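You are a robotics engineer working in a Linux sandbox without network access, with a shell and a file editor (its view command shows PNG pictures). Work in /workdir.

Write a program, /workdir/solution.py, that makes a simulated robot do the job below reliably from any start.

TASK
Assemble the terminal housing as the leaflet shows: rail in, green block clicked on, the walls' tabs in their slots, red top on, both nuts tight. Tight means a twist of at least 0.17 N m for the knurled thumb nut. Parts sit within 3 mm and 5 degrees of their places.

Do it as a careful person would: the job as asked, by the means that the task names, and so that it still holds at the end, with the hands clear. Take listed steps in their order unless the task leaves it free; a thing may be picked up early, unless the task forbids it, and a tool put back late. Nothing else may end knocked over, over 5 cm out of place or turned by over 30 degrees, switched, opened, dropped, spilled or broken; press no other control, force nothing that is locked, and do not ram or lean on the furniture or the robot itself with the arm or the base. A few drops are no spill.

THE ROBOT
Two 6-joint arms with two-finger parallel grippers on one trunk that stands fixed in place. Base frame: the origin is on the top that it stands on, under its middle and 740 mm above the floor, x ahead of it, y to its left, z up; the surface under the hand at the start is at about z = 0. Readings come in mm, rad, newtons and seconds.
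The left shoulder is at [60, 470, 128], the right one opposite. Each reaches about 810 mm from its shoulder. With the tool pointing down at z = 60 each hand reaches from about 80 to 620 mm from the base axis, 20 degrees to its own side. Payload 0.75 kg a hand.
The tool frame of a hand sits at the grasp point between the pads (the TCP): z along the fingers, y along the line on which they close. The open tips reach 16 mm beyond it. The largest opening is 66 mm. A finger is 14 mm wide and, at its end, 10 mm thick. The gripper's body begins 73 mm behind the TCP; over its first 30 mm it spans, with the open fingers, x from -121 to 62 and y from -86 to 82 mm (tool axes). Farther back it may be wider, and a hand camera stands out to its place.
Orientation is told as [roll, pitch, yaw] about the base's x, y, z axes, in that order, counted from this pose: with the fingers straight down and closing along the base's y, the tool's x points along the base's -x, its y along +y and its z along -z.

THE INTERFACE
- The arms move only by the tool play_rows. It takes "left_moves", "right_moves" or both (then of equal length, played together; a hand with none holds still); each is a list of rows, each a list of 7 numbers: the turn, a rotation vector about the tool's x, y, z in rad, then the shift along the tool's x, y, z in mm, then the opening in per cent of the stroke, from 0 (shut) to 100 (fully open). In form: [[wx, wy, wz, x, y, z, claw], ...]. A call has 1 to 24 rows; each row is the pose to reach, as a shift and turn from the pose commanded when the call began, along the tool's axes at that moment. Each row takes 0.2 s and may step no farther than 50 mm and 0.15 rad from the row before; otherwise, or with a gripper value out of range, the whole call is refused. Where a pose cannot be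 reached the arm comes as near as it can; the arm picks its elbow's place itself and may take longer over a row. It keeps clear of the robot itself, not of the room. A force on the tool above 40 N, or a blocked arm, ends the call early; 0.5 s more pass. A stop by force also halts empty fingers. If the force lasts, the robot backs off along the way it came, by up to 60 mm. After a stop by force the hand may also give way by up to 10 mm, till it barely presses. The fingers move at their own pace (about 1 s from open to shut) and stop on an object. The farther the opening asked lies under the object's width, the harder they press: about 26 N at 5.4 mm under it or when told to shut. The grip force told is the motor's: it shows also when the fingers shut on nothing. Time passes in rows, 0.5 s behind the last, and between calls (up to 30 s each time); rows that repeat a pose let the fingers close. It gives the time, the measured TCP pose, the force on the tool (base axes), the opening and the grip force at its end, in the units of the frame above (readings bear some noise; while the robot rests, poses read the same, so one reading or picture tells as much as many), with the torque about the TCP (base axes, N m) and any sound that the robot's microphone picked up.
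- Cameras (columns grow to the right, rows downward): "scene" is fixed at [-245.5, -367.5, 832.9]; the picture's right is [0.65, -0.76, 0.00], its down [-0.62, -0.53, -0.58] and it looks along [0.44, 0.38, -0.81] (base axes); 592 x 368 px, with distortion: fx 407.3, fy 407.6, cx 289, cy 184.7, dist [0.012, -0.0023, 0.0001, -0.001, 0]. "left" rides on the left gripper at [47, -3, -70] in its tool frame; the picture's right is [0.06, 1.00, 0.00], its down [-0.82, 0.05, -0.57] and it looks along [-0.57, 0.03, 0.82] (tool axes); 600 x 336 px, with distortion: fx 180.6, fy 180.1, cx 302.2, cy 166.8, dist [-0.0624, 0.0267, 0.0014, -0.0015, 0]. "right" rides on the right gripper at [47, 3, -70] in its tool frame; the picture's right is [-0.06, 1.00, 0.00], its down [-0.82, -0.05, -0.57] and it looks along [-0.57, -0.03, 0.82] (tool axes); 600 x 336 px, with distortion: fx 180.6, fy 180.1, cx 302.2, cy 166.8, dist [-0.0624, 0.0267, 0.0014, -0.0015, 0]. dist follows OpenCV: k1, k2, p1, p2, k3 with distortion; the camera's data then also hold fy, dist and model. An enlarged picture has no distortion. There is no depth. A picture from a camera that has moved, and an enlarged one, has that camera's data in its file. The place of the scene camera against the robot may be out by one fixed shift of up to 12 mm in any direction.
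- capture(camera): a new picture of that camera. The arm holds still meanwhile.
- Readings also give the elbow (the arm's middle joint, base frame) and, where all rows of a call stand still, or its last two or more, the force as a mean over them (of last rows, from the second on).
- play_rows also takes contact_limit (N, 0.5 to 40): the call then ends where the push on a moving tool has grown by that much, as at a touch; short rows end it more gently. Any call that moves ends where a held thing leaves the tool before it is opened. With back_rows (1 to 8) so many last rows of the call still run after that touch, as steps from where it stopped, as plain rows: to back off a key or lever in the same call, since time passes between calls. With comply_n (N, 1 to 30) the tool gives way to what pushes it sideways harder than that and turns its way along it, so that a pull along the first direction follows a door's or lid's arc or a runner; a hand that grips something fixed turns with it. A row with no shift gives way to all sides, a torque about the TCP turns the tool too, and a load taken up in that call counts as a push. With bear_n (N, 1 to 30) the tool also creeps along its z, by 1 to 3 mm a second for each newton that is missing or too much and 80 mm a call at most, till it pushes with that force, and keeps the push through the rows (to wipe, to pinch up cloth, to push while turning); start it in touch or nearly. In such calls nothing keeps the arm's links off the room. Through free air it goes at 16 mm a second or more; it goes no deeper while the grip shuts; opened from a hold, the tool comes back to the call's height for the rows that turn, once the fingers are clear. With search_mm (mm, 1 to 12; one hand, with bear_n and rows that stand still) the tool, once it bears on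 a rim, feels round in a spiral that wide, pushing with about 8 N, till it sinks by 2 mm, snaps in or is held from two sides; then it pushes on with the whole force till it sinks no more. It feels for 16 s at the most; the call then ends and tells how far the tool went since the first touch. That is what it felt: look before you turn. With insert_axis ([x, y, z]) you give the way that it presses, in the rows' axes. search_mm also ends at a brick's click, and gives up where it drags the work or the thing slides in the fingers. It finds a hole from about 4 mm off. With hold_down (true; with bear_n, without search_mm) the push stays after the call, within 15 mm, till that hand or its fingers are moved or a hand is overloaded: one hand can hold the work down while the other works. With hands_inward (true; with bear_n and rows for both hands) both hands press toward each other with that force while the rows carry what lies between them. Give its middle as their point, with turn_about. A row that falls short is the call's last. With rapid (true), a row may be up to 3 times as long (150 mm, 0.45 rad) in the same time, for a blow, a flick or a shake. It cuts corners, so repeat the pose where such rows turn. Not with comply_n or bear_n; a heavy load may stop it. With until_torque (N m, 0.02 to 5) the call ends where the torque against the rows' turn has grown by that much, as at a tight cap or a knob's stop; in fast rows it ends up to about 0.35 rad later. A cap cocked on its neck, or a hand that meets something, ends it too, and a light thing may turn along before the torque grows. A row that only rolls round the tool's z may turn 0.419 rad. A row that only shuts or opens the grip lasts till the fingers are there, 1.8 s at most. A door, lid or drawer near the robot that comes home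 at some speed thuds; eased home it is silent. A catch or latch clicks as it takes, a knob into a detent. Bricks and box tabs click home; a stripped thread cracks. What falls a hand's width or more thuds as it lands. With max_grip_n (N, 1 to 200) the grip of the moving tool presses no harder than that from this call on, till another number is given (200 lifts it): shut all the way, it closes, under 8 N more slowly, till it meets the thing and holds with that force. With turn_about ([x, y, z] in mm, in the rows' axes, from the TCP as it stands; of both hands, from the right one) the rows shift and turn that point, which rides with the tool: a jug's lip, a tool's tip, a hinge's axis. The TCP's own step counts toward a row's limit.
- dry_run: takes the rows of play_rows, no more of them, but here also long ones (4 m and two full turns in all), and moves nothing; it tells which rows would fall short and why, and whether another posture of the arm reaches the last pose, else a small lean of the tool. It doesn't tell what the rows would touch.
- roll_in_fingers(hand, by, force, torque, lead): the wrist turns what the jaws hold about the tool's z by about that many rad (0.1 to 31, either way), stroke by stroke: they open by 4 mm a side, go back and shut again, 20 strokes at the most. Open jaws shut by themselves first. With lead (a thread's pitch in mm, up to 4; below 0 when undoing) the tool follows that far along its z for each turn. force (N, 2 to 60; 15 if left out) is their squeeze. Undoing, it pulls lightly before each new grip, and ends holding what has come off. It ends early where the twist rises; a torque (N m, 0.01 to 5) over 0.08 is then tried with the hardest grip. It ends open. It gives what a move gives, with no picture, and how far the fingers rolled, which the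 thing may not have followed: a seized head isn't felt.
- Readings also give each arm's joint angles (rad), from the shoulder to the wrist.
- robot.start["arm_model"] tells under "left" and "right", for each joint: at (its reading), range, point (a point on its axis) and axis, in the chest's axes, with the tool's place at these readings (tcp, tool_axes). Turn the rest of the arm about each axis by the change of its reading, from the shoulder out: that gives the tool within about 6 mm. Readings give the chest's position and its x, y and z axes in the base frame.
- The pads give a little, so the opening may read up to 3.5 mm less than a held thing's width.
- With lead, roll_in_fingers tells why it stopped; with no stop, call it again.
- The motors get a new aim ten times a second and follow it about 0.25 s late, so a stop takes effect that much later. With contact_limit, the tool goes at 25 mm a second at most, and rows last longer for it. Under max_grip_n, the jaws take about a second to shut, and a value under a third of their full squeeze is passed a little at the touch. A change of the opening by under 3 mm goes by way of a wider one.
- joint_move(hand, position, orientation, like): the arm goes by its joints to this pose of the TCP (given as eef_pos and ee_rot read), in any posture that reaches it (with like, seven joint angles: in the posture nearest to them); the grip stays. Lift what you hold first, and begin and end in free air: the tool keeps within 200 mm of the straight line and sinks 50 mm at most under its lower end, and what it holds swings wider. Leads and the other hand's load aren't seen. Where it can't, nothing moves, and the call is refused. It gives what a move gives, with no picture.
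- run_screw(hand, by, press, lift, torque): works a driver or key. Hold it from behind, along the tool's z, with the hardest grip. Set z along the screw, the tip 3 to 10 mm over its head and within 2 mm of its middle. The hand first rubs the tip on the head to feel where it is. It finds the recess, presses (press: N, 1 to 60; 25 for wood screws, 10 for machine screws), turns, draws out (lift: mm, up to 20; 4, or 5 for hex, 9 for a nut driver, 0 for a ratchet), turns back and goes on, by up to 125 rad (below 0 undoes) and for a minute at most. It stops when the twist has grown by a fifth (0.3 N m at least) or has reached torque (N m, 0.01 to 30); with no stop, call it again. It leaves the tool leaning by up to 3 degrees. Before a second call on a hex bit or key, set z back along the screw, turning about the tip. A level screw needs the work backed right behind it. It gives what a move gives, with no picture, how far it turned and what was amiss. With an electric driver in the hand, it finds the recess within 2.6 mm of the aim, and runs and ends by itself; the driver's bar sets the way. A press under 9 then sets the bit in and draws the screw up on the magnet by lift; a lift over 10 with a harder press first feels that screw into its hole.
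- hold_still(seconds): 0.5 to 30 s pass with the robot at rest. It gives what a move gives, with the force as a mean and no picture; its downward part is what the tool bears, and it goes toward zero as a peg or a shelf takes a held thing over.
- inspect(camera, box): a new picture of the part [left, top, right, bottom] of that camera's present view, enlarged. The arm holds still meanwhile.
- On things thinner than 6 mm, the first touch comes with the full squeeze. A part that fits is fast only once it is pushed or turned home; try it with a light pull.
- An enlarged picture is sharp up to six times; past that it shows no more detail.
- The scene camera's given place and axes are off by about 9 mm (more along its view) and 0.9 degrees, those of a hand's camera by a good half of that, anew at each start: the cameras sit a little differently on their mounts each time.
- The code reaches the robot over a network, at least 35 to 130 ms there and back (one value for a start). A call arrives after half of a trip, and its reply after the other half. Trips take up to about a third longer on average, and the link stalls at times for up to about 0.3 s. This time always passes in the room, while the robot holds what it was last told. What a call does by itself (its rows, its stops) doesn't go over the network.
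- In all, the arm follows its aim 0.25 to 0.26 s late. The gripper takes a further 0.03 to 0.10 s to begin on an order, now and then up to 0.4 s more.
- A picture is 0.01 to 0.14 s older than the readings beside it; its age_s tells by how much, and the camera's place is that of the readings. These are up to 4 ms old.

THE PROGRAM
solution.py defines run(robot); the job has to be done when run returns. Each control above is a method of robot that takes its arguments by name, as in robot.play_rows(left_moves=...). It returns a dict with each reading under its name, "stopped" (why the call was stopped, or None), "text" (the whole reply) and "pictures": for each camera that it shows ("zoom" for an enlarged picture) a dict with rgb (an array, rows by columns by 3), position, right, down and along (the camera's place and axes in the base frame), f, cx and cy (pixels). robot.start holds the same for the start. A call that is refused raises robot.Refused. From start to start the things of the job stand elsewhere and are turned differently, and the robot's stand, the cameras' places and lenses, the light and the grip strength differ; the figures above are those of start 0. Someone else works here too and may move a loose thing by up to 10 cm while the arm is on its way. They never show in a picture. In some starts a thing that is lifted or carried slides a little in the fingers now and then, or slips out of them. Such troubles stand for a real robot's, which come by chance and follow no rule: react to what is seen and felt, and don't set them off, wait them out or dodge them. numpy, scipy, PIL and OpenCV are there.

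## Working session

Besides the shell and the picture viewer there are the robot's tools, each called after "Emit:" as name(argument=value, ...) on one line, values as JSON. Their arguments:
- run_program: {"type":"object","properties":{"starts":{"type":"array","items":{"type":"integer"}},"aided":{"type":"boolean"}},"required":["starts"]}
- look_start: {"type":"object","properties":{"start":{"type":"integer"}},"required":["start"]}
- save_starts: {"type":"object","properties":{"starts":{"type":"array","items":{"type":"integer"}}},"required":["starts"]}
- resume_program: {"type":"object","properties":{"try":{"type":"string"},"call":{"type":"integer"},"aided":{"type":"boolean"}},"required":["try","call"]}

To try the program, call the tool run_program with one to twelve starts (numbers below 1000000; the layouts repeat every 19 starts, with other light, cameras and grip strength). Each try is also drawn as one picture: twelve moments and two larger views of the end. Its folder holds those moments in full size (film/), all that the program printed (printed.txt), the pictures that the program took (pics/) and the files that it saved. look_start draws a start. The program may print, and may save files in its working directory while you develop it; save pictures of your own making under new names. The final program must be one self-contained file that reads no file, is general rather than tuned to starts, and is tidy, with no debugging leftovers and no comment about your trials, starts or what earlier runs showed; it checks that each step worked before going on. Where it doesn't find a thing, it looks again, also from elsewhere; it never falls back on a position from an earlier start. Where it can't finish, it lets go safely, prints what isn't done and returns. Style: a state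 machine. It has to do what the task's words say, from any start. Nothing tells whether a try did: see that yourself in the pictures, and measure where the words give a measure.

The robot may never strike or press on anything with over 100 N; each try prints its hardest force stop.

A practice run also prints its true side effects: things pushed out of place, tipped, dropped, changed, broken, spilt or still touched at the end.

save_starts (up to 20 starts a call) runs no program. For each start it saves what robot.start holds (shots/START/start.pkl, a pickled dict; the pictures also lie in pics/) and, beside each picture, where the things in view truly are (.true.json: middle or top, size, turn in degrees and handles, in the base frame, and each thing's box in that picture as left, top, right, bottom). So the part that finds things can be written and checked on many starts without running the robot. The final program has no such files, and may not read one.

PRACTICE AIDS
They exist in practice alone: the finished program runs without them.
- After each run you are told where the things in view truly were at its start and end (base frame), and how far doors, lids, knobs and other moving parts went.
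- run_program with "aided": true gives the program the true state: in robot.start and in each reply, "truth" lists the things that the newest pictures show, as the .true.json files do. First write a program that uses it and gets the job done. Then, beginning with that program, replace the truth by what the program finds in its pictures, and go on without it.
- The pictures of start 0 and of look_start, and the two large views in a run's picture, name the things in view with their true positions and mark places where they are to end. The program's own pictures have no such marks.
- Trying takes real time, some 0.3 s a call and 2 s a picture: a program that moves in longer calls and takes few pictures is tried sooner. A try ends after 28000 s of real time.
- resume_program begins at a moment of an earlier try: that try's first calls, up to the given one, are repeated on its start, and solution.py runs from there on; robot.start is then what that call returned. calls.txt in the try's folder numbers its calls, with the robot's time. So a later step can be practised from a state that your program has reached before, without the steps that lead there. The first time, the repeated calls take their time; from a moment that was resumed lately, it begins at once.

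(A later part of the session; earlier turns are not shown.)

```bash
cd /workdir; cat src/g_survey.py; cat src/c_parts.py
```

```text
# --------------------------------------------------------------------------- finding things

SWEEP = ((-10, 88), (210, 82), (430, 72), (620, 55))     # x of a strip of table, and how steeply to look at it
TABLE_AREA = ((-220, -620), (760, 620))
# For each lie: height and colour of its upper face, cell size of its plan, the turns to try in the plan, and
# the further turns that give about the same footprint (in degrees).
Signs = collections.namedtuple("Signs", "height channel cell yaws alike", defaults=[(0,)])
SIGNS = {"leaflet": Signs(0.0, GREY, 6.0, range(0, 360, 3)),
         "base": Signs(DECK, YELLOW, 4.0, range(0, 180, 5)),
         "top": Signs(10.0, RED, 4.0, range(0, 180, 5)),
         "rail": Signs(15.0, GREY, 3.0, range(0, 180, 4)),
         "rail over": Signs(19.0, GREY, 3.0, range(0, 180, 4)),
         "block": Signs(30.5, GREEN, 3.0, range(0, 90, 6), (0, 90)),
         "block over": Signs(25.0, GREEN, 3.0, range(0, 90, 6), (0, 90)),
         "block on side": Signs(40.0, GREEN, 3.0, range(0, 180, 6), (0, 180)),
         "block on end": Signs(38.0, GREEN, 3.0, range(0, 180, 6), (0, 180)),
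         "wall": Signs(63.0, GREY, 2.5, range(0, 360, 4)),
         "wall over": Signs(55.0, GREY, 2.5, range(0, 360, 4)),
         "wall on back": Signs(2.0, GREY, 3.0, range(0, 180, 4), (0, 180)),
         "wall on ends": Signs(44.0, GREY, 3.0, range(0, 180, 4), (0, 180)),
         "nut": Signs(15.0, GREY, 2.5, range(1)),
         "nut over": Signs(12.0, GREY, 2.5, range(1)),
         "nut on rim": Signs(20.0, GREY, 2.5, range(1), range(0, 360, 45))}
# A fit of a part; it has sightings if the part lies flat on the table.
Find = collections.namedtuple("Find", "merit lie place sightings")
NO_FIND = Find(0.0, None, None, [])


def around(point, radius):
    return point[:2] - radius, point[:2] + radius


def table_pixels(rgb):
    """Which pixels have about the table's hue."""
    red, green, blue = np.moveaxis(rgb + 1, -1, 0)
    return (red > 50) & (np.abs(green / red - TABLE_COLOUR[1]) < 0.09) & (np.abs(blue / red - TABLE_COLOUR[2]) < 0.15)


def colour_gains(shots):
    """The gains that give the table its usual hue in this camera."""
    pixels = np.concatenate([shot.raw[::4, ::4].reshape(-1, 3) for shot in shots])
    gains = np.ones(3)
    for _ in range(3):
        table = pixels[table_pixels(pixels * gains)]
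        if len(table) > 0.1 * len(pixels):
            gains = TABLE_COLOUR / np.median(table / table[:, :1], axis=0)
    return gains / gains.mean()


def tint(shot, lie):
    """How much each pixel looks like the upper face of a part in this lie, from 0 to 1."""
    rgb, channel = shot.blurred(0.7), SIGNS[lie].channel
    light = rgb.mean(axis=2)
    amount = rgb @ CHANNELS[channel] / (light + 25) - (0.2 if channel in (YELLOW, GREEN) else 0)
    if channel != GREY:
        return np.clip(amount / 0.5, 0, 1)
    table = table_pixels(rgb)
    level = np.median(light[table]) if table.any() else 90.0
    if lie == "leaflet":
        return np.where(table, 0, 0.5 + 0.5 * np.clip(amount / 0.4, 0, 1) * np.clip((light / level - 1.1) / 0.4, 0, 1))
    return np.clip(amount / 0.45, 0, 1) * np.clip((light / level - 0.5) / 0.4, 0, 1)


@functools.cache
def footprint_filters(lie):
    """For each turn, a filter that gives 1 on the part's footprint with nothing round it."""
    shape, signs = SHAPES[lie], SIGNS[lie]
    half = round(np.linalg.norm(shape.corners[:, :2], axis=1).max() / signs.cell) + 9
    line = np.arange(-3 * half, 3 * half + 1) * signs.cell / 3
    x, y = np.meshgrid(line, line)
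    inside = np.hypot(x, y) < (12 if lie.startswith("nut") else 0)
    for height in (1.0, signs.height - 0.5):
        points = np.dstack([x, y, np.full(x.shape, height), np.ones(x.shape)])
        for planes in shape.solids:
            inside |= (points @ planes.T <= 0.2).all(axis=2)
    inside = inside.astype(np.float32)
    weights = cv2.GaussianBlur(inside, (0, 0), 2) - cv2.GaussianBlur(inside, (0, 0), 6 if lie in EDGE_ON else 10)
    if lie == "leaflet":
        weights *= y < -60
        weights[weights < 0] *= weights[weights > 0].sum() / -weights[weights < 0].sum()
    weights *= 9 / (weights * inside).sum()
    turns = [3 * rot(-Z * yaw * DEG)[:2, :2] for yaw in signs.yaws]
    return [cv2.warpAffine(weights, np.c_[turn, 3 * half - turn @ (half, half)], (2 * half + 1,) * 2,
                           flags=cv2.INTER_LINEAR | cv2.WARP_INVERSE_MAP) for turn in turns]


class Survey:
    """Finds the parts: by their footprints in a plan of the table first, then by their edges."""

    def __init__(self, scene, mover):
        self.scene, self.mover = scene, mover

    def _uncovered(self, shot, known):
        """Which pixels show neither the fingers nor one of the known parts."""
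        uncovered = shot.past_fingers.copy()
        for part in known:
            seen = apply(inv(shot.camera) @ self.scene.place(part), part.shape.point)
            if (seen[:, 2] > 20).sum() > 2:
                hull = cv2.convexHull(shot.pixels(seen[seen[:, 2] > 20]).astype(np.int32))
                cv2.fillConvexPoly(uncovered, hull, 0)
                cv2.polylines(uncovered, [hull], True, 0, 5)
        return uncovered

    def _plan(self, lie, shots, area, support):
        """A view from above, as the mean tint of these pictures at the height of the lie's upper face."""
        signs, parts = SIGNS[lie], self.scene.parts
        x, y = np.meshgrid(*(np.arange(low, high, signs.cell) for low, high in zip(*area)))
        points = np.dstack([x, y, np.full(x.shape, support + signs.height)])
        total, weight = np.zeros(x.shape), np.zeros(x.shape)
        showing = {lie} | {part.kind for part in parts if lie == "base" and part.seat is not None}
        known = [part for part in parts if not (part.lost or part.missing or (part.seat is not None and lie == "base"))
                 and (not support or part.kind in ("leaflet", "nut"))]
        for shot in shots:
            shot.prepare(self.scene.covariance[shot.arm])
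            seen = apply(inv(shot.camera), points).astype(np.float32)
            blur = max(0.3 * signs.cell * shot.f / max(shot.camera[2, 3] - support - signs.height, 50), 0.3)
            tints = np.max([tint(shot, shown) for shown in showing], axis=0)
            layers = np.dstack([cv2.GaussianBlur(tints, (0, 0), blur), self._uncovered(shot, known)])
            plan = cv2.remap(layers.astype(np.float32), shot.pixels(seen).astype(np.float32), None, cv2.INTER_LINEAR)
            steep = plan[..., 1] * (seen[..., 2] > 20) * (shot.camera[2, 3] ** 2 / (seen ** 2).sum(axis=2)) ** 3
            total, weight = total + plan[..., 0] * steep, weight + steep
        unseen = 0.4 if lie == "leaflet" else 0.0
        return ((total + 1e-5 * unseen) / (weight + 1e-5)).astype(np.float32)

    def candidates(self, lie, shots, area=TABLE_AREA, count=7, support=0.0):
        """The likeliest places of a part in this lie, on a support of this height, best first, with their scores."""
        plan, signs = self._plan(lie, shots, area, support), SIGNS[lie]
        best, best_yaw = np.full(plan.shape, -1, np.float32), np.zeros(plan.shape)
        for yaw, kernel in zip(signs.yaws, footprint_filters(lie)):
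            score = cv2.filter2D(plan, -1, kernel, borderType=cv2.BORDER_REPLICATE)
            best_yaw[score > best], best = yaw * DEG, np.maximum(best, score)
        found = []
        while len(found) < count and best.max() > 0.22:
            row, column = np.unravel_index(best.argmax(), best.shape)
            place = flat(*(area[0] + signs.cell * np.array([column, row])), best_yaw[row, column], support)
            found.append((place, best.max()))
            cv2.circle(best, (int(column), int(row)), 10, -1, -1)
        return found

    def _confirm(self, part, guess, shots):
        """Fits the part's edges near a guess on the table, in each picture by itself."""
        turn = 0.001 if part.lie in ROUND else max(0.05, 3 / part.size)
        part.put(spot=Spot(guess, 2 * SIGNS[part.lie].cell, turn))
        counts = [Look(self.scene, shot).in_view(part, shot) for shot in shots]
        shares, places, sightings = [], [], []
        for index in np.argsort(counts)[::-1][:3]:
            if counts[index] > 0.4 * max(counts):
                look = Look(self.scene, shots[index])
                shares.append(look.find(part, shots[index], least=0.7) or 0.5)
                if shares[-1] > 0.5:
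                    places.append(look.place(part))
                    sightings.append(look.sighting(part, shots[index]))
        if not places:
            return NO_FIND
        discord = np.linalg.norm(np.ptp(places, axis=0)[:2, 3])
        return Find((max(shares) + np.mean(shares)) / 2 - 0.012 * min(discord, 10), part.lie, places[0], sightings)

    def _confirm_astray(self, part, guess, shots):
        """Fits the part's edges near a guess in any pose, in all pictures at once."""
        part.put(astray=guess)
        look = Look(self.scene, *shots, slack=4.0)
        shares = [look.find(part, shot, least=0.55) for shot in shots]
        place = look.place(part)
        others = [moved_planes(self.scene.place(other), other.shape.solids) for other in self.scene.parts
                  if not (other.lost or other is part)]
        points = apply(place, part.shape.point)
        clash = np.mean((distance_to(points, np.concatenate(others)) < 0.5) | (points[:, 2] < -2.5))
        shares = [share and look.fit.support(shot, look.bodies[part])[0] for share, shot in zip(shares, shots)]
        merit = np.mean(np.maximum(shares, 0.4)) - max(0.0, clash - 0.1) - 0.04
        return Find(merit, part.lie, place, []) if merit > 0.68 else NO_FIND

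    def best_find(self, part, shots, area, lies, count=7, supports=(0.0,)):
        """The best fit of a part within an area, in one of these lies and on one of these supports."""
        lie, spot, astray = part.lie, part.spot, part.astray
        found = [NO_FIND]
        for part.lie, support in itertools.product(lies, supports):
            part.put()
            for guess, _ in self.candidates(part.lie, shots, area, count, support):
                if part is self.scene.base and spot and guess[:2, 0] @ spot.place[:2, 0] < 0:
                    guess = guess @ HALF_TURN
                confirm = self._confirm_astray if support else self._confirm
                fits = [confirm(part, guess @ flat(0, 0, turn * DEG), shots) for turn in SIGNS[part.lie].alike]
                found += fits
                if any(fit.merit > 0.8 for fit in fits):
                    break
        note("locate", part.kind, supports, [(f.lie, f.merit, f.place[:3, 3], yaw_of(f.place) / DEG, math.acos(f.place[2, 2] * .99999) / DEG) for f in sorted(found, key=lambda o: -o[0])[:3] if f.merit])
        part.lie = lie
        part.put(spot=spot, astray=astray)
        return max(found, key=lambda find: find.merit)

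    def adopt(self, part, find):
        """Takes a find for the part's place; tells whether there was one."""
        if not find.merit:
            return False
        part.lie, part.missing = find.lie, False
        if find.sightings:
            part.put(spot=Spot(find.place, 30.0, 0.01 if part.lie in ROUND else 0.3))
        else:
            part.put(astray=find.place)
        for sighting in find.sightings:
            sighting.spot = part.spot
            self.scene.learn(sighting)
        return True

    def locate(self, part, shots, area=TABLE_AREA):
        """Looks for a part that stands upright on the table; tells whether it was found."""
        return self.adopt(part, self.best_find(part, shots, area, [part.kind]))

    def sweep(self, arm, side=0.52, ahead=0.0):
        """Pictures of that arm's half of the table, from above everything that stands on it."""
        shots = []
        for x, elevation in SWEEP:
            target = np.array([x + ahead, side * arm.shoulder[1], 0.0])
            q = self.mover.aimed(arm, target, 400 / math.sin(elevation * DEG), 0.0, elevation * DEG)
            if q is not None and self.mover.go(arm, q, floor=290.0):
                shots.append(self.scene.shoot(arm))
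        return shots

    def calibration_poses(self, arm, count):
        """Views of the base that together tell most about the arm's joints and camera."""
        base = self.scene.base.spot.place
        target = base[:3, 3] + DECK * Z
        bearing = math.atan2(*(target - arm.shoulder)[1::-1])
        options = []
        for distance, aside, elevation, roll in itertools.product(
                (260, 330), range(-120, 121, 60), (38, 55, 75), (-145, -90, 0, 90, 145)):
            q = self.mover.aimed(arm, target, distance, bearing + aside * DEG, elevation * DEG, roll * DEG)
            if q is not None and self.mover.room(arm, q, STROKE, other_q=False)[0] > 45 and arm.tool(q)[2, 3] > 150:
                carry = adjoint(inv(arm.tool(q) @ arm.mount) @ base)
                noise = carry @ spread((0.15, 0.15, 0.4), 0.002) @ carry.T + READING_DOUBT
                J = np.c_[arm.camera_slopes(q), -carry[:, LEVEL]]
                options.append((q, J.T @ np.linalg.solve(noise, J)))
        known, chosen = np.diag(np.r_[OFFSET_DOUBT, MOUNT_DOUBT, 30, 30, 1] ** -2.0), []
        for _ in range(min(count, len(options))):
            q, gain = options.pop(int(np.argmax([np.linalg.slogdet(known + gain)[1] for _, gain in options])))
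            known = known + gain
            chosen.append(q)
        return chosen

    def calibrate(self, arm):
        """Shows the base to this hand from many sides; tells whether it saw it often enough."""
        scene, poses, seen = self.scene, self.calibration_poses(arm, 6), 0
        while poses:
            q = poses.pop(int(np.argmin([np.abs(q - arm.q).sum() for q in poses])))
            if self.mover.bring(arm, q, margin=35.0, floor=110.0):
                seen += (scene.check(arm, scene.base, margin=15.0 if seen > 2 else 45.0)
                         or self.locate(scene.base, [scene.shoot(arm)], around(scene.base.spot.place[:3, 3], 170)))
        return seen >= 4

    def look_down(self, arm, point, height, floor=40.0, skip=0):
        """A wide picture of the table round a point, from about this height; None where there is no way."""
        bearing = math.atan2(*(point - arm.shoulder)[1::-1])
        views = [self.mover.aimed(arm, point, height / math.sin(elevation * DEG), bearing, elevation * DEG, roll * DEG)
                 for elevation in (85, 72, 60, 48) for roll in (0, 90, -90)]
        views = [q for q in views if q is not None and arm.tool(q)[2, 3] - TIP > floor
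                 and self.mover.room(arm, q, STROKE, other_q=False)[0] > 25]
        for q in views[skip:skip + 3]:
            if self.mover.bring(arm, q, floor=floor):
                return self.scene.shoot(arm)
        return None

    def close_views(self, arms, point, size):
        """Enlarged pictures of what lies round a point: one from above, and two aslant from different sides."""
        shots, sights = [], []
        box = point + np.array(list(itertools.product((-size, size), (-size, size), (0, 40))))
        for elevations in ((80, 68), (50, 60), (50, 60)):
            for arm, elevation, aside in itertools.product(arms, elevations, (0, 50, -50, 100, -100)):
                bearing = math.atan2(*(point - arm.shoulder)[1::-1]) + aside * DEG
                sight = rot(Z * bearing) @ rot(Y * elevation * DEG) @ X
                q = self.mover.aimed(arm, point, 290.0, bearing, elevation * DEG)
                if (q is not None and all(sight @ other < math.cos(25 * DEG) for other in sights[:1])
                        and all(sight @ other < math.cos(45 * DEG) for other in sights[1:])
                        and self.mover.room(arm, q, STROKE, other_q=False)[0] > 25
                        and self.mover.bring(arm, q, floor=100.0)):
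                    shots.append(self.scene.shoot(arm, box, 0.0))
                    sights.append(sight)
                    break
        return shots

    def meet_base(self, shots):
        """Finds the base with each hand in turn, which also gives their cameras a first calibration."""
        scene, base = self.scene, self.scene.base
        for guess, _ in self.candidates("base", shots):
            point, seen = guess[:3, 3], set()
            for arm, skip in itertools.product(scene.arms, (0, 1)):
                shot = self.look_down(arm, point, 410.0, floor=290.0, skip=skip)
                if shot and self.locate(base, [shot], around(point, 130)):
                    point = base.spot.place[:3, 3]
                    seen.add(arm)
            if seen:
                return True
        return False

    def overviews(self, arms, point):
        """Wide pictures with the area that they tell of: round a point if there is one, then of the whole table."""
        for (height, skip), arm in itertools.product(((350.0, 0), (420.0, 3)), arms if point is not None else ()):
            shot = self.look_down(arm, point, height, floor=110.0, skip=skip)
            if shot:
                yield [shot], around(point, 170)
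        for side, ahead in ((0.4, 60.0), (0.75, -40.0)):
            shots = []
            for arm in arms:
                self.mover.rest(self.scene.other(arm))
                shots += self.sweep(arm, side, ahead)
            yield shots, TABLE_AREA

    def hints(self, part, shots, area):
        """Points where wide pictures suggest that a part lies, the likeliest first."""
        find = self.best_find(part, shots, area, part.lies, 5)
        blobs = [blob for lie in part.lies for blob in self.candidates(lie, shots, area, 2)]
        places = [find.place] * bool(find.merit) + [place for place, _ in sorted(blobs, key=lambda blob: -blob[1])[:2]]
        return [place[:3, 3] * (1, 1, 0) for place in places]

    def identify(self, part, arms, point, reach):
        """Finds from close by how a part lies within this reach of a point; tells whether it is there."""
        shots = self.close_views(sorted(arms, key=lambda arm: np.linalg.norm(arm.shoulder - point)), point,
                                 part.size + reach)
        if len(shots) < 2:
            return False
        area = around(point, part.size + reach + 15)
        finds = [self.best_find(part, shots, area, part.lies, 2)]
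        if finds[0].merit < 0.9:
            finds.append(self.best_find(part, shots, area, part.lies, 2, (10.0, 26.0, 48.0, 72.0)))
        keep((self, part, shots, point, reach), None)
        return self.adopt(part, max(finds, key=lambda find: find.merit))

    def search(self, part):
        """Looks for a part where it was last, then all over the table; tells whether it was found."""
        arms, last, tried = [arm for arm in self.scene.arms if arm.held is None], None, []
        if not part.lost:
            last = self.scene.place(part)[:3, 3] * (1, 1, 0)
            arms.sort(key=lambda arm: np.linalg.norm(arm.shoulder - last))
        for shots, area in self.overviews(arms, last):
            if part is self.scene.base:
                if self.locate(part, shots, area):
                    return True
                continue
            looks = [(point, 25.0) for point in self.hints(part, shots, area)] + [(last, 80.0)] * (last is not None)
            for point, reach in looks:
                if all(reach > before or np.linalg.norm(point - other) > 25 for other, before in tried):
                    tried.append((point, reach))
                    if self.identify(part, arms, point, reach):
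                        return True
        return False
# --------------------------------------------------------------------------- the parts
# A part's frame lies under its middle, with x along its length and z up.

DECK = 16.0           # height of the base's upper face
STUD_X, STUD_TOP = 55.0, 80.0


def base_shape():
    shape = Shape(slack=0.6)
    shape.block((-87, -57, 0), (87, 57, DECK), YELLOW, 0.5, radius=1.0, foot=False)
    for i in (-1, 1):
        for j in (-1, 1):
            shape.rectangle((40 * i, 44 * j, DECK), 17.3 * X, 2.8 * Y, DARK)
            shape.rectangle((74 * i, 15 * j, DECK), 2.8 * X, 17.3 * Y, DARK)
        shape.edge((-84, 56.8 * i, 0.8), (84, 56.8 * i, 0.8), unit(i * Y - 0.2 * Z), Z, -1, YELLOW, 0.25)
        shape.edge((86.8 * i, -54, 0.8), (86.8 * i, 54, 0.8), unit(i * X - 0.2 * Z), Z, -1, YELLOW, 0.25)
        shape.post(STUD_X * i, 0, DECK + 20, STUD_TOP - 2, 3.0, ANY, 0.8)
        shape.solid((STUD_X * i - 2.2, -2.2, DECK), (STUD_X * i + 2.2, 2.2, STUD_TOP))
    return shape.done()


def rail_shape():
    shape = Shape()
    for j in (-1, 1):
        shape.patch([(68 * j, 12.1 * j, 15), (68 * j, 17.5 * j, 15), (-68 * j, 17.5 * j, 15), (-68 * j, 12.1 * j, 15)],
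                    Z, GREY, closed=False)
        shape.ridge((-68, 12.1 * j, 15), (68, 12.1 * j, 15), Z, -j * Y, ANY, 0.3)
        shape.patch([(68 * j, -11 * j, 1.5), (68 * j, 11 * j, 1.5)], Z, GREY, closed=False)
        shape.disc((STUD_X * j, 0, 1.5), 3.8, NOT_GREY, 2.0)
        shape.disc((STUD_X * j, 0, 0), 3.8, ANY, 2.0, up=-1)
        shape.patch([(-68 * j, 17.5 * j, 14.5), (68 * j, 17.5 * j, 14.5)], -Z, GREY, closed=False)
        shape.patch([(68 * j, 13 * j, 0), (68 * j, -13 * j, 0)], -Z, GREY, closed=False)
        shape.ridge((-68, 13.5 * j, 0), (68, 13.5 * j, 0), -Z, j * Y, ANY, 0.3, radius=0.4)
        shape.solid((-68, 12.1 * j, 13.5), (68, 17.5 * j, 15))
        shape.solid((-68, 12.1 * j, 0), (68, 13.5 * j, 15))
        for i in (-1, 1):
            shape.rectangle((23.2 * i, 15 * j, 19), 2.4 * X, 4 * Y, ANY, 0.5)
    shape.solid((-68, -12, 0), (68, 12, 1.5))
    return shape.done()


def block_shape():
    shape = Shape()
    shape.block((-20, -21.9, 4.5), (20, 21.9, 30.5), GREEN, radius=0.5, foot=False)
    shape.rectangle((0, 0, 30.5), 39.3 * X, 6 * Y, GREY)
    for j in (-1, 1):
        for i in range(-2, 3):
            shape.disc((8 * i, 12 * j, 30.7), 2.1, LIGHT, 0.5, count=8)
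            shape.rectangle((8 * i, 21.9 * j, 16), 6.8 * Z, 4.6 * j * X, DARK, 0.5)
        shape.ridge((-19.5, 21.9 * j, 0), (19.5, 21.9 * j, 0), j * Y, -Z, GREEN)
        shape.ridge((20 * j, -18, 4.5), (20 * j, 18, 4.5), j * X, -Z, GREEN)
        shape.solid((-20, 18.7 * j, 0.3), (20, 21.7 * j, 4.5))
    return shape.done()


def wall_shape():
    """The long plate lies at y = -21; the two bent ends point towards +y."""
    shape = Shape()
    shape.patch([(x, y, 63) for x, y in ((-75, -22.1), (75, -22.1), (75, 22.1), (72.8, 22.1), (72.8, -19.9),
                                         (-72.8, -19.9), (-72.8, 22.1), (-75, 22.1))], Z, GREY)
    shape.patch([(x, -22, z) for x, z in ((-8.7, 25.7), (-2, 25.7), (9.1, 35.6), (-2, 45.5), (-8.7, 45.5),
                                          (2.4, 35.6))], -Y, DARK)
    shape.solid((-75, -22, 8), (75, -20, 63))
    for low, high in ((-73, -49), (-31, 31), (49, 73)):
        shape.patch([(high, -22.1, 8), (low, -22.1, 8)], -Z, GREY, closed=False)
        shape.patch([(low, -19.9, 8), (high, -19.9, 8)], -Z, GREY, closed=False)
    for y, face in ((-22, -Y), (-20, Y)):
        shape.ridge((-73, y, 63), (73, y, 63), face, Z, ANY, 0.4)
        for low, high in ((-73, -49), (-31, 31), (49, 73)):
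            shape.ridge((low, y, 8), (high, y, 8), face, -Z, ANY, 0.4)
        for x in (-40, 40):
            shape.ridge((x - 5, y, 0), (x + 5, y, 0), face, -Z, ANY, 0.4)
            for i in (-1, 1):
                shape.ridge((x + 8 * i, y, 3.5), (x + 8 * i, y, 7.5), face, i * X, ANY, 0.6)
        for k in range(5):
            for j in (-1, 1):
                shape.ridge((28 + 8 * k + 1.5 * j, y, 24), (28 + 8 * k + 1.5 * j, y, 48), face, -j * X, ANY, 0.2)
    for i in (-1, 1):
        shape.solid((75 * i, -22, 8), (73 * i, 22, 63))
        shape.solid((32 * i, -22, 0), (48 * i, -20, 8))
        shape.solid((75 * i, 0, 0), (73 * i, 16, 8))
        shape.ridge((75 * i, -22, 9), (75 * i, -22, 62), i * X, -Y, ANY, 0.4)
        for x, face in ((75 * i, i * X), (73 * i, -i * X)):
            shape.ridge((x, -20, 63), (x, 21, 63), face, Z, ANY, 0.4)
            shape.ridge((x, 22, 9), (x, 22, 62), face, Y, ANY, 0.4)
            shape.ridge((x, -20, 8), (x, -1, 8), face, -Z, ANY, 0.4)
            shape.ridge((x, 3, 0), (x, 13, 0), face, -Z, ANY, 0.4)
    return shape.done()


def top_shape():
    shape = Shape()
    shape.block((-78.45, -48.45, 0), (78.45, 48.45, 10), RED, 0.7, radius=1.0)
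    shape.rectangle((0, 0, 30), 35.8 * X, 15.5 * Y, GREY)
    shape.solid((-18, -7.7, 10), (18, 7.7, 30))
    for i in (-1, 1):
        shape.disc((STUD_X * i, 0, 10), 3.65, ANY, 1.5)
        shape.patch([(17.9 * i, 7.7 * i, 11.5), (17.9 * i, 15.9 * i, 11.5), (-17.9 * i, 15.9 * i, 11.5),
                     (-17.9 * i, 7.7 * i, 11.5)], Z, GREY, closed=False)
    return shape.done()


def nut_shape(on_rim=False):
    """On its rim, its -x side is up."""
    shape = Shape(slack=0.6)
    for z, radius, channel, count, up in ((15, 11.6, GREY, 48, 1), (15, 3.2, ANY, 24, 1), (5, 11.6, GREY, 48, -1),
                                          (0, 7.3, ANY, 32, -1), (0, 3.2, ANY, 24, -1)):
        if not (on_rim and channel == GREY):
            shape.disc((0, 0, z), radius, channel, count=count, up=up)
    if on_rim:
        arc = [rot(Z * angle * DEG) @ X for angle in range(112, 249, 8)]
        for (z, radius, inward), (a, b) in itertools.product(((15, 11.7, -Z), (5, 11.7, Z), (0, 7.3, Z)),
                                                             itertools.pairwise(arc)):
            shape.edge(radius * a + z * Z, radius * b + z * Z, unit(a + b), inward, -1, ANY, 2.0)
        shape.post(0, 0, 5.5, 14.5, 11.7, ANY)
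    shape.solid((-8, -8, 5), (8, 8, 15))
    shape.solid((-5, -5, 0), (5, 5, 5))
    return shape.done()


def leaflet_shape():
    """A board that leans back on a stand; it faces -y."""
    shape = Shape(step=8.0)
    face = unit((0, -265, 148))
    shape.patch([(-210, -91, 0), (210, -91, 0), (210, 57, 265), (-210, 57, 265)], face, GREY)
    back = unit((0, 265, 42))
    shape.solids.append(np.array([[*face, 91 * face[1]], [*back, -102 * back[1]], [1, 0, 0, -210], [-1, 0, 0, -210],
                                  [0, 0, 1, -267], [0, 0, -1, 0]]))
    return shape.done()


SHAPES = {"leaflet": leaflet_shape(), "base": base_shape(), "rail": rail_shape(), "block": block_shape(),
          "wall": wall_shape(), "top": top_shape(), "nut": nut_shape()}


# How a part may lie after a fall, by its turn from upright in degrees. Upright, its lie is named as its kind.
TUMBLES = {"rail over": 180 * X, "block over": 180 * X, "block on side": 90 * X, "block on end": 90 * Y,
           "wall over": 180 * Y, "wall on back": 90 * X, "wall on ends": -90 * X, "nut over": 180 * X,
           "nut on rim": 90 * Y}
ROUND, EDGE_ON = ("nut", "nut over"), ("wall", "wall over")      # as seen from above


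def upright_frame(lie):
    """The upright part's frame, seen from one under the middle of the lying part."""
    turn = rot(TUMBLES[lie] * DEG)
    points = SHAPES[lie.split()[0]].point @ turn.T
    low, high = points.min(axis=0), points.max(axis=0)
    return pose(-np.r_[(low + high)[:2] / 2, low[2]], turn)


def fallen_shape(lie):
    """Metal looks grey only where it faces up; elsewhere it mirrors the table."""
    shape = (nut_shape(on_rim=True) if lie == "nut on rim" else SHAPES[lie.split()[0]]).moved(FALLEN[lie])
    shape.rows[(shape.channel == GREY) & (shape.first[:, 2] < 0.5), 13] = ANY
    return shape.done()


FALLEN = {lie: upright_frame(lie) for lie in TUMBLES}
SHAPES.update({lie: fallen_shape(lie) for lie in TUMBLES})
```

```bash
cd /workdir; grep -E "grip|!!" runs/026_start2/notes.txt | cut -c1-150 | head -70
```

```text
75 grip 34.40 21.80 [0.4 -0.5 0.5]
79 !! BRING the held thing left the tool
97 grip 34.50 21.70 [-0.6 -0.3 -0.1]
137 grip 43.10 21.50 [0.6 -0.1 -0.1]
141 !! BRING the held thing left the tool
164 grip 43.10 22.10 [-1.2 0.9 0.2]
205 grip 43.20 21.60 [0.3 -0.2 -0.8]
236 grip 1.00 22.40 [0.5 0.3 0.3]
240 !! BRING the held thing left the tool
269 grip 0.20 15.40 [13.6 -10.4 -33.8]
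269 !! FETCH the fingers did not close on the wall
298 grip 0.00 16.30 [9.8 -7.1 -35.4]
298 !! FETCH the fingers did not close on the wall
327 grip 0.00 17.20 [17.4 -13.7 -46.0]
327 !! FETCH the fingers did not close on the wall
356 grip 0.10 17.40 [6.4 -4.8 -55.8]
356 !! FETCH the fingers did not close on the wall
384 grip 0.20 17.60 [17.7 -11.2 -36.2]
384 !! FETCH the fingers did not close on the wall
413 grip 0.00 16.70 [-9.2 8.5 -31.4]
413 !! FETCH the fingers did not close on the wall
442 grip 1.40 21.90 [1.5 0.5 -17.6]
485 grip 0.10 17.00 [59.6 60.9 -11.1]
485 !! FETCH the fingers did not close on the wall
512 grip 1.00 22.20 [-0.1 -0.0 -1.0]
609 grip 0.10 16.70 [-27.9 -39.6 -21.5]
609 !! FETCH the fingers did not close on the wall
637 grip 0.00 15.50 [-20.5 -17.0 -1.2]
637 !! FETCH the fingers did not close on the wall
664 grip 0.00 14.40 [9.2 16.9 -1.1]
664 !! FETCH the fingers did not close on the wall
693 grip 0.10 17.10 [-27.8 -22.3 -2.9]
693 !! FETCH the fingers did not close on the wall
713 !! FETCH the wall is not where it was
732 !! FETCH stopped in row 8 (left hand): the force on the tool passed its limit at 44 N (the readings are from after the stop); the commanded pose i
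733 !! RECOVER stopped in row 3 (left hand): the force on the tool passed its limit at 62 N (the readings are from after the stop); the commanded pose
734 !! RECOVER stopped in row 3 (left hand): the force on the tool passed its limit at 47 N (the readings are from after the stop); the commanded pose
735 !! RECOVER stopped in row 3 (left hand): the force on the tool passed its limit at 47 N (the readings are from after the stop); the commanded pose
742 !! FETCH the wall is not where it was
768 grip 0.90 21.90 [0.4 3.0 3.1]
810 grip 1.10 21.70 [0.7 0.1 -0.1]
828 !! FETCH the wall is not where it was
857 grip 1.10 21.80 [-5.0 -12.9 0.2]
908 grip 15.70 22.20 [-0.5 0.2 0.6]
912 !! BRING the held thing left the tool
933 grip 15.80 22.50 [0.1 -0.1 0.2]
976 grip 21.40 21.50 [1.5 -1.5 -0.8]
980 !! BRING the held thing left the tool
1010 grip 23.10 22.10 [1.1 -1.2 -0.6]
1014 !! BRING the held thing left the tool
1026 !! CHOOSE no nut within reach
1047 !! CHOOSE no nut within reach
1068 !! CHOOSE no nut within reach
```

```bash
cd /workdir; awk '$1>=236 && $1<=272' runs/026_start2/notes.txt | cut -c1-200 | head -50; sed -n 255,272p runs/026_start2/calls.txt | cut -c1-260; ls runs/026_start2 | grep -E "ck_2[3-9]"
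```

```text
236 grip 1.00 22.40 [0.5 0.3 0.3]
237 == BRING
238 DROP wall [115.8 253.7 139.5] 50.97
240 !! BRING the held thing left the tool
240 == RECOVER
244 == CHOOSE
244 == SEARCH
246 locate wall [0.00] [[wall on back 1.00 [129.0 279.0 0.0] 145.76 0.26] [wall on back 0.76 [133.5 285.5 0.0] -34.25 0.26]]
255 locate wall [0.00] [[wall on back 0.97 [130.0 279.7 -0.0] 145.83 0.26] [wall on back 0.73 [134.5 286.5 -0.0] -34.16 0.26]]
255 == CHOOSE
255 == FETCH wall left 0.07 stage
257 check wall left 1.00 [0.1 0.0 0.1 -0.1 0.1 -0.1]
259 check wall left 0.96 [0.0 -0.3 0.1 -0.1 0.1 0.0]
262 check wall left 0.96 [-0.2 -0.2 -0.0 -0.1 0.0 -0.1]
262    settle 14.47 [5.5 70.7 55.7 -1.6 -148.5 5.5]
263    settle 24.39 [4.7 93.2 80.0 -1.2 -262.4 11.9]
264    settle 24.18 [1.3 90.9 79.4 -1.0 -259.9 6.6]
265    settle 24.17 [1.3 90.9 78.7 -1.0 -259.1 6.6]
266    settle 24.22 [3.0 89.9 79.1 -2.2 -260.1 8.8]
267    settle 24.18 [3.0 89.6 78.8 -2.2 -259.7 8.9]
268    settled 24.24 5
269 grip 0.20 15.40 [13.6 -10.4 -33.8]
269 !! FETCH the fingers did not close on the wall
269 == RECOVER
255 514.7 s inspect
256 531.7 s play_rows
257 531.7 s inspect
258 533.8 s play_rows
259 533.8 s inspect
260 535.9 s play_rows
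261 537.0 s play_rows
262 537.0 s inspect
263 538.8 s play_rows
264 539.7 s play_rows
265 540.5 s play_rows
266 541.2 s play_rows
267 542.0 s play_rows
268 542.8 s play_rows
269 544.1 s play_rows
270 545.5 s play_rows
271 547.3 s play_rows
272 549.0 s play_rows
ck_237_BRING.pkl
ck_240_RECOVER.pkl
ck_244_CHOOSE.pkl
ck_244_SEARCH.pkl
ck_255_CHOOSE.pkl
ck_255_FETCH.pkl
ck_269_RECOVER.pkl
ck_274_CHOOSE.pkl
ck_274_SEARCH.pkl
ck_284_CHOOSE.pkl
ck_284_FETCH.pkl
ck_298_RECOVER.pkl
```

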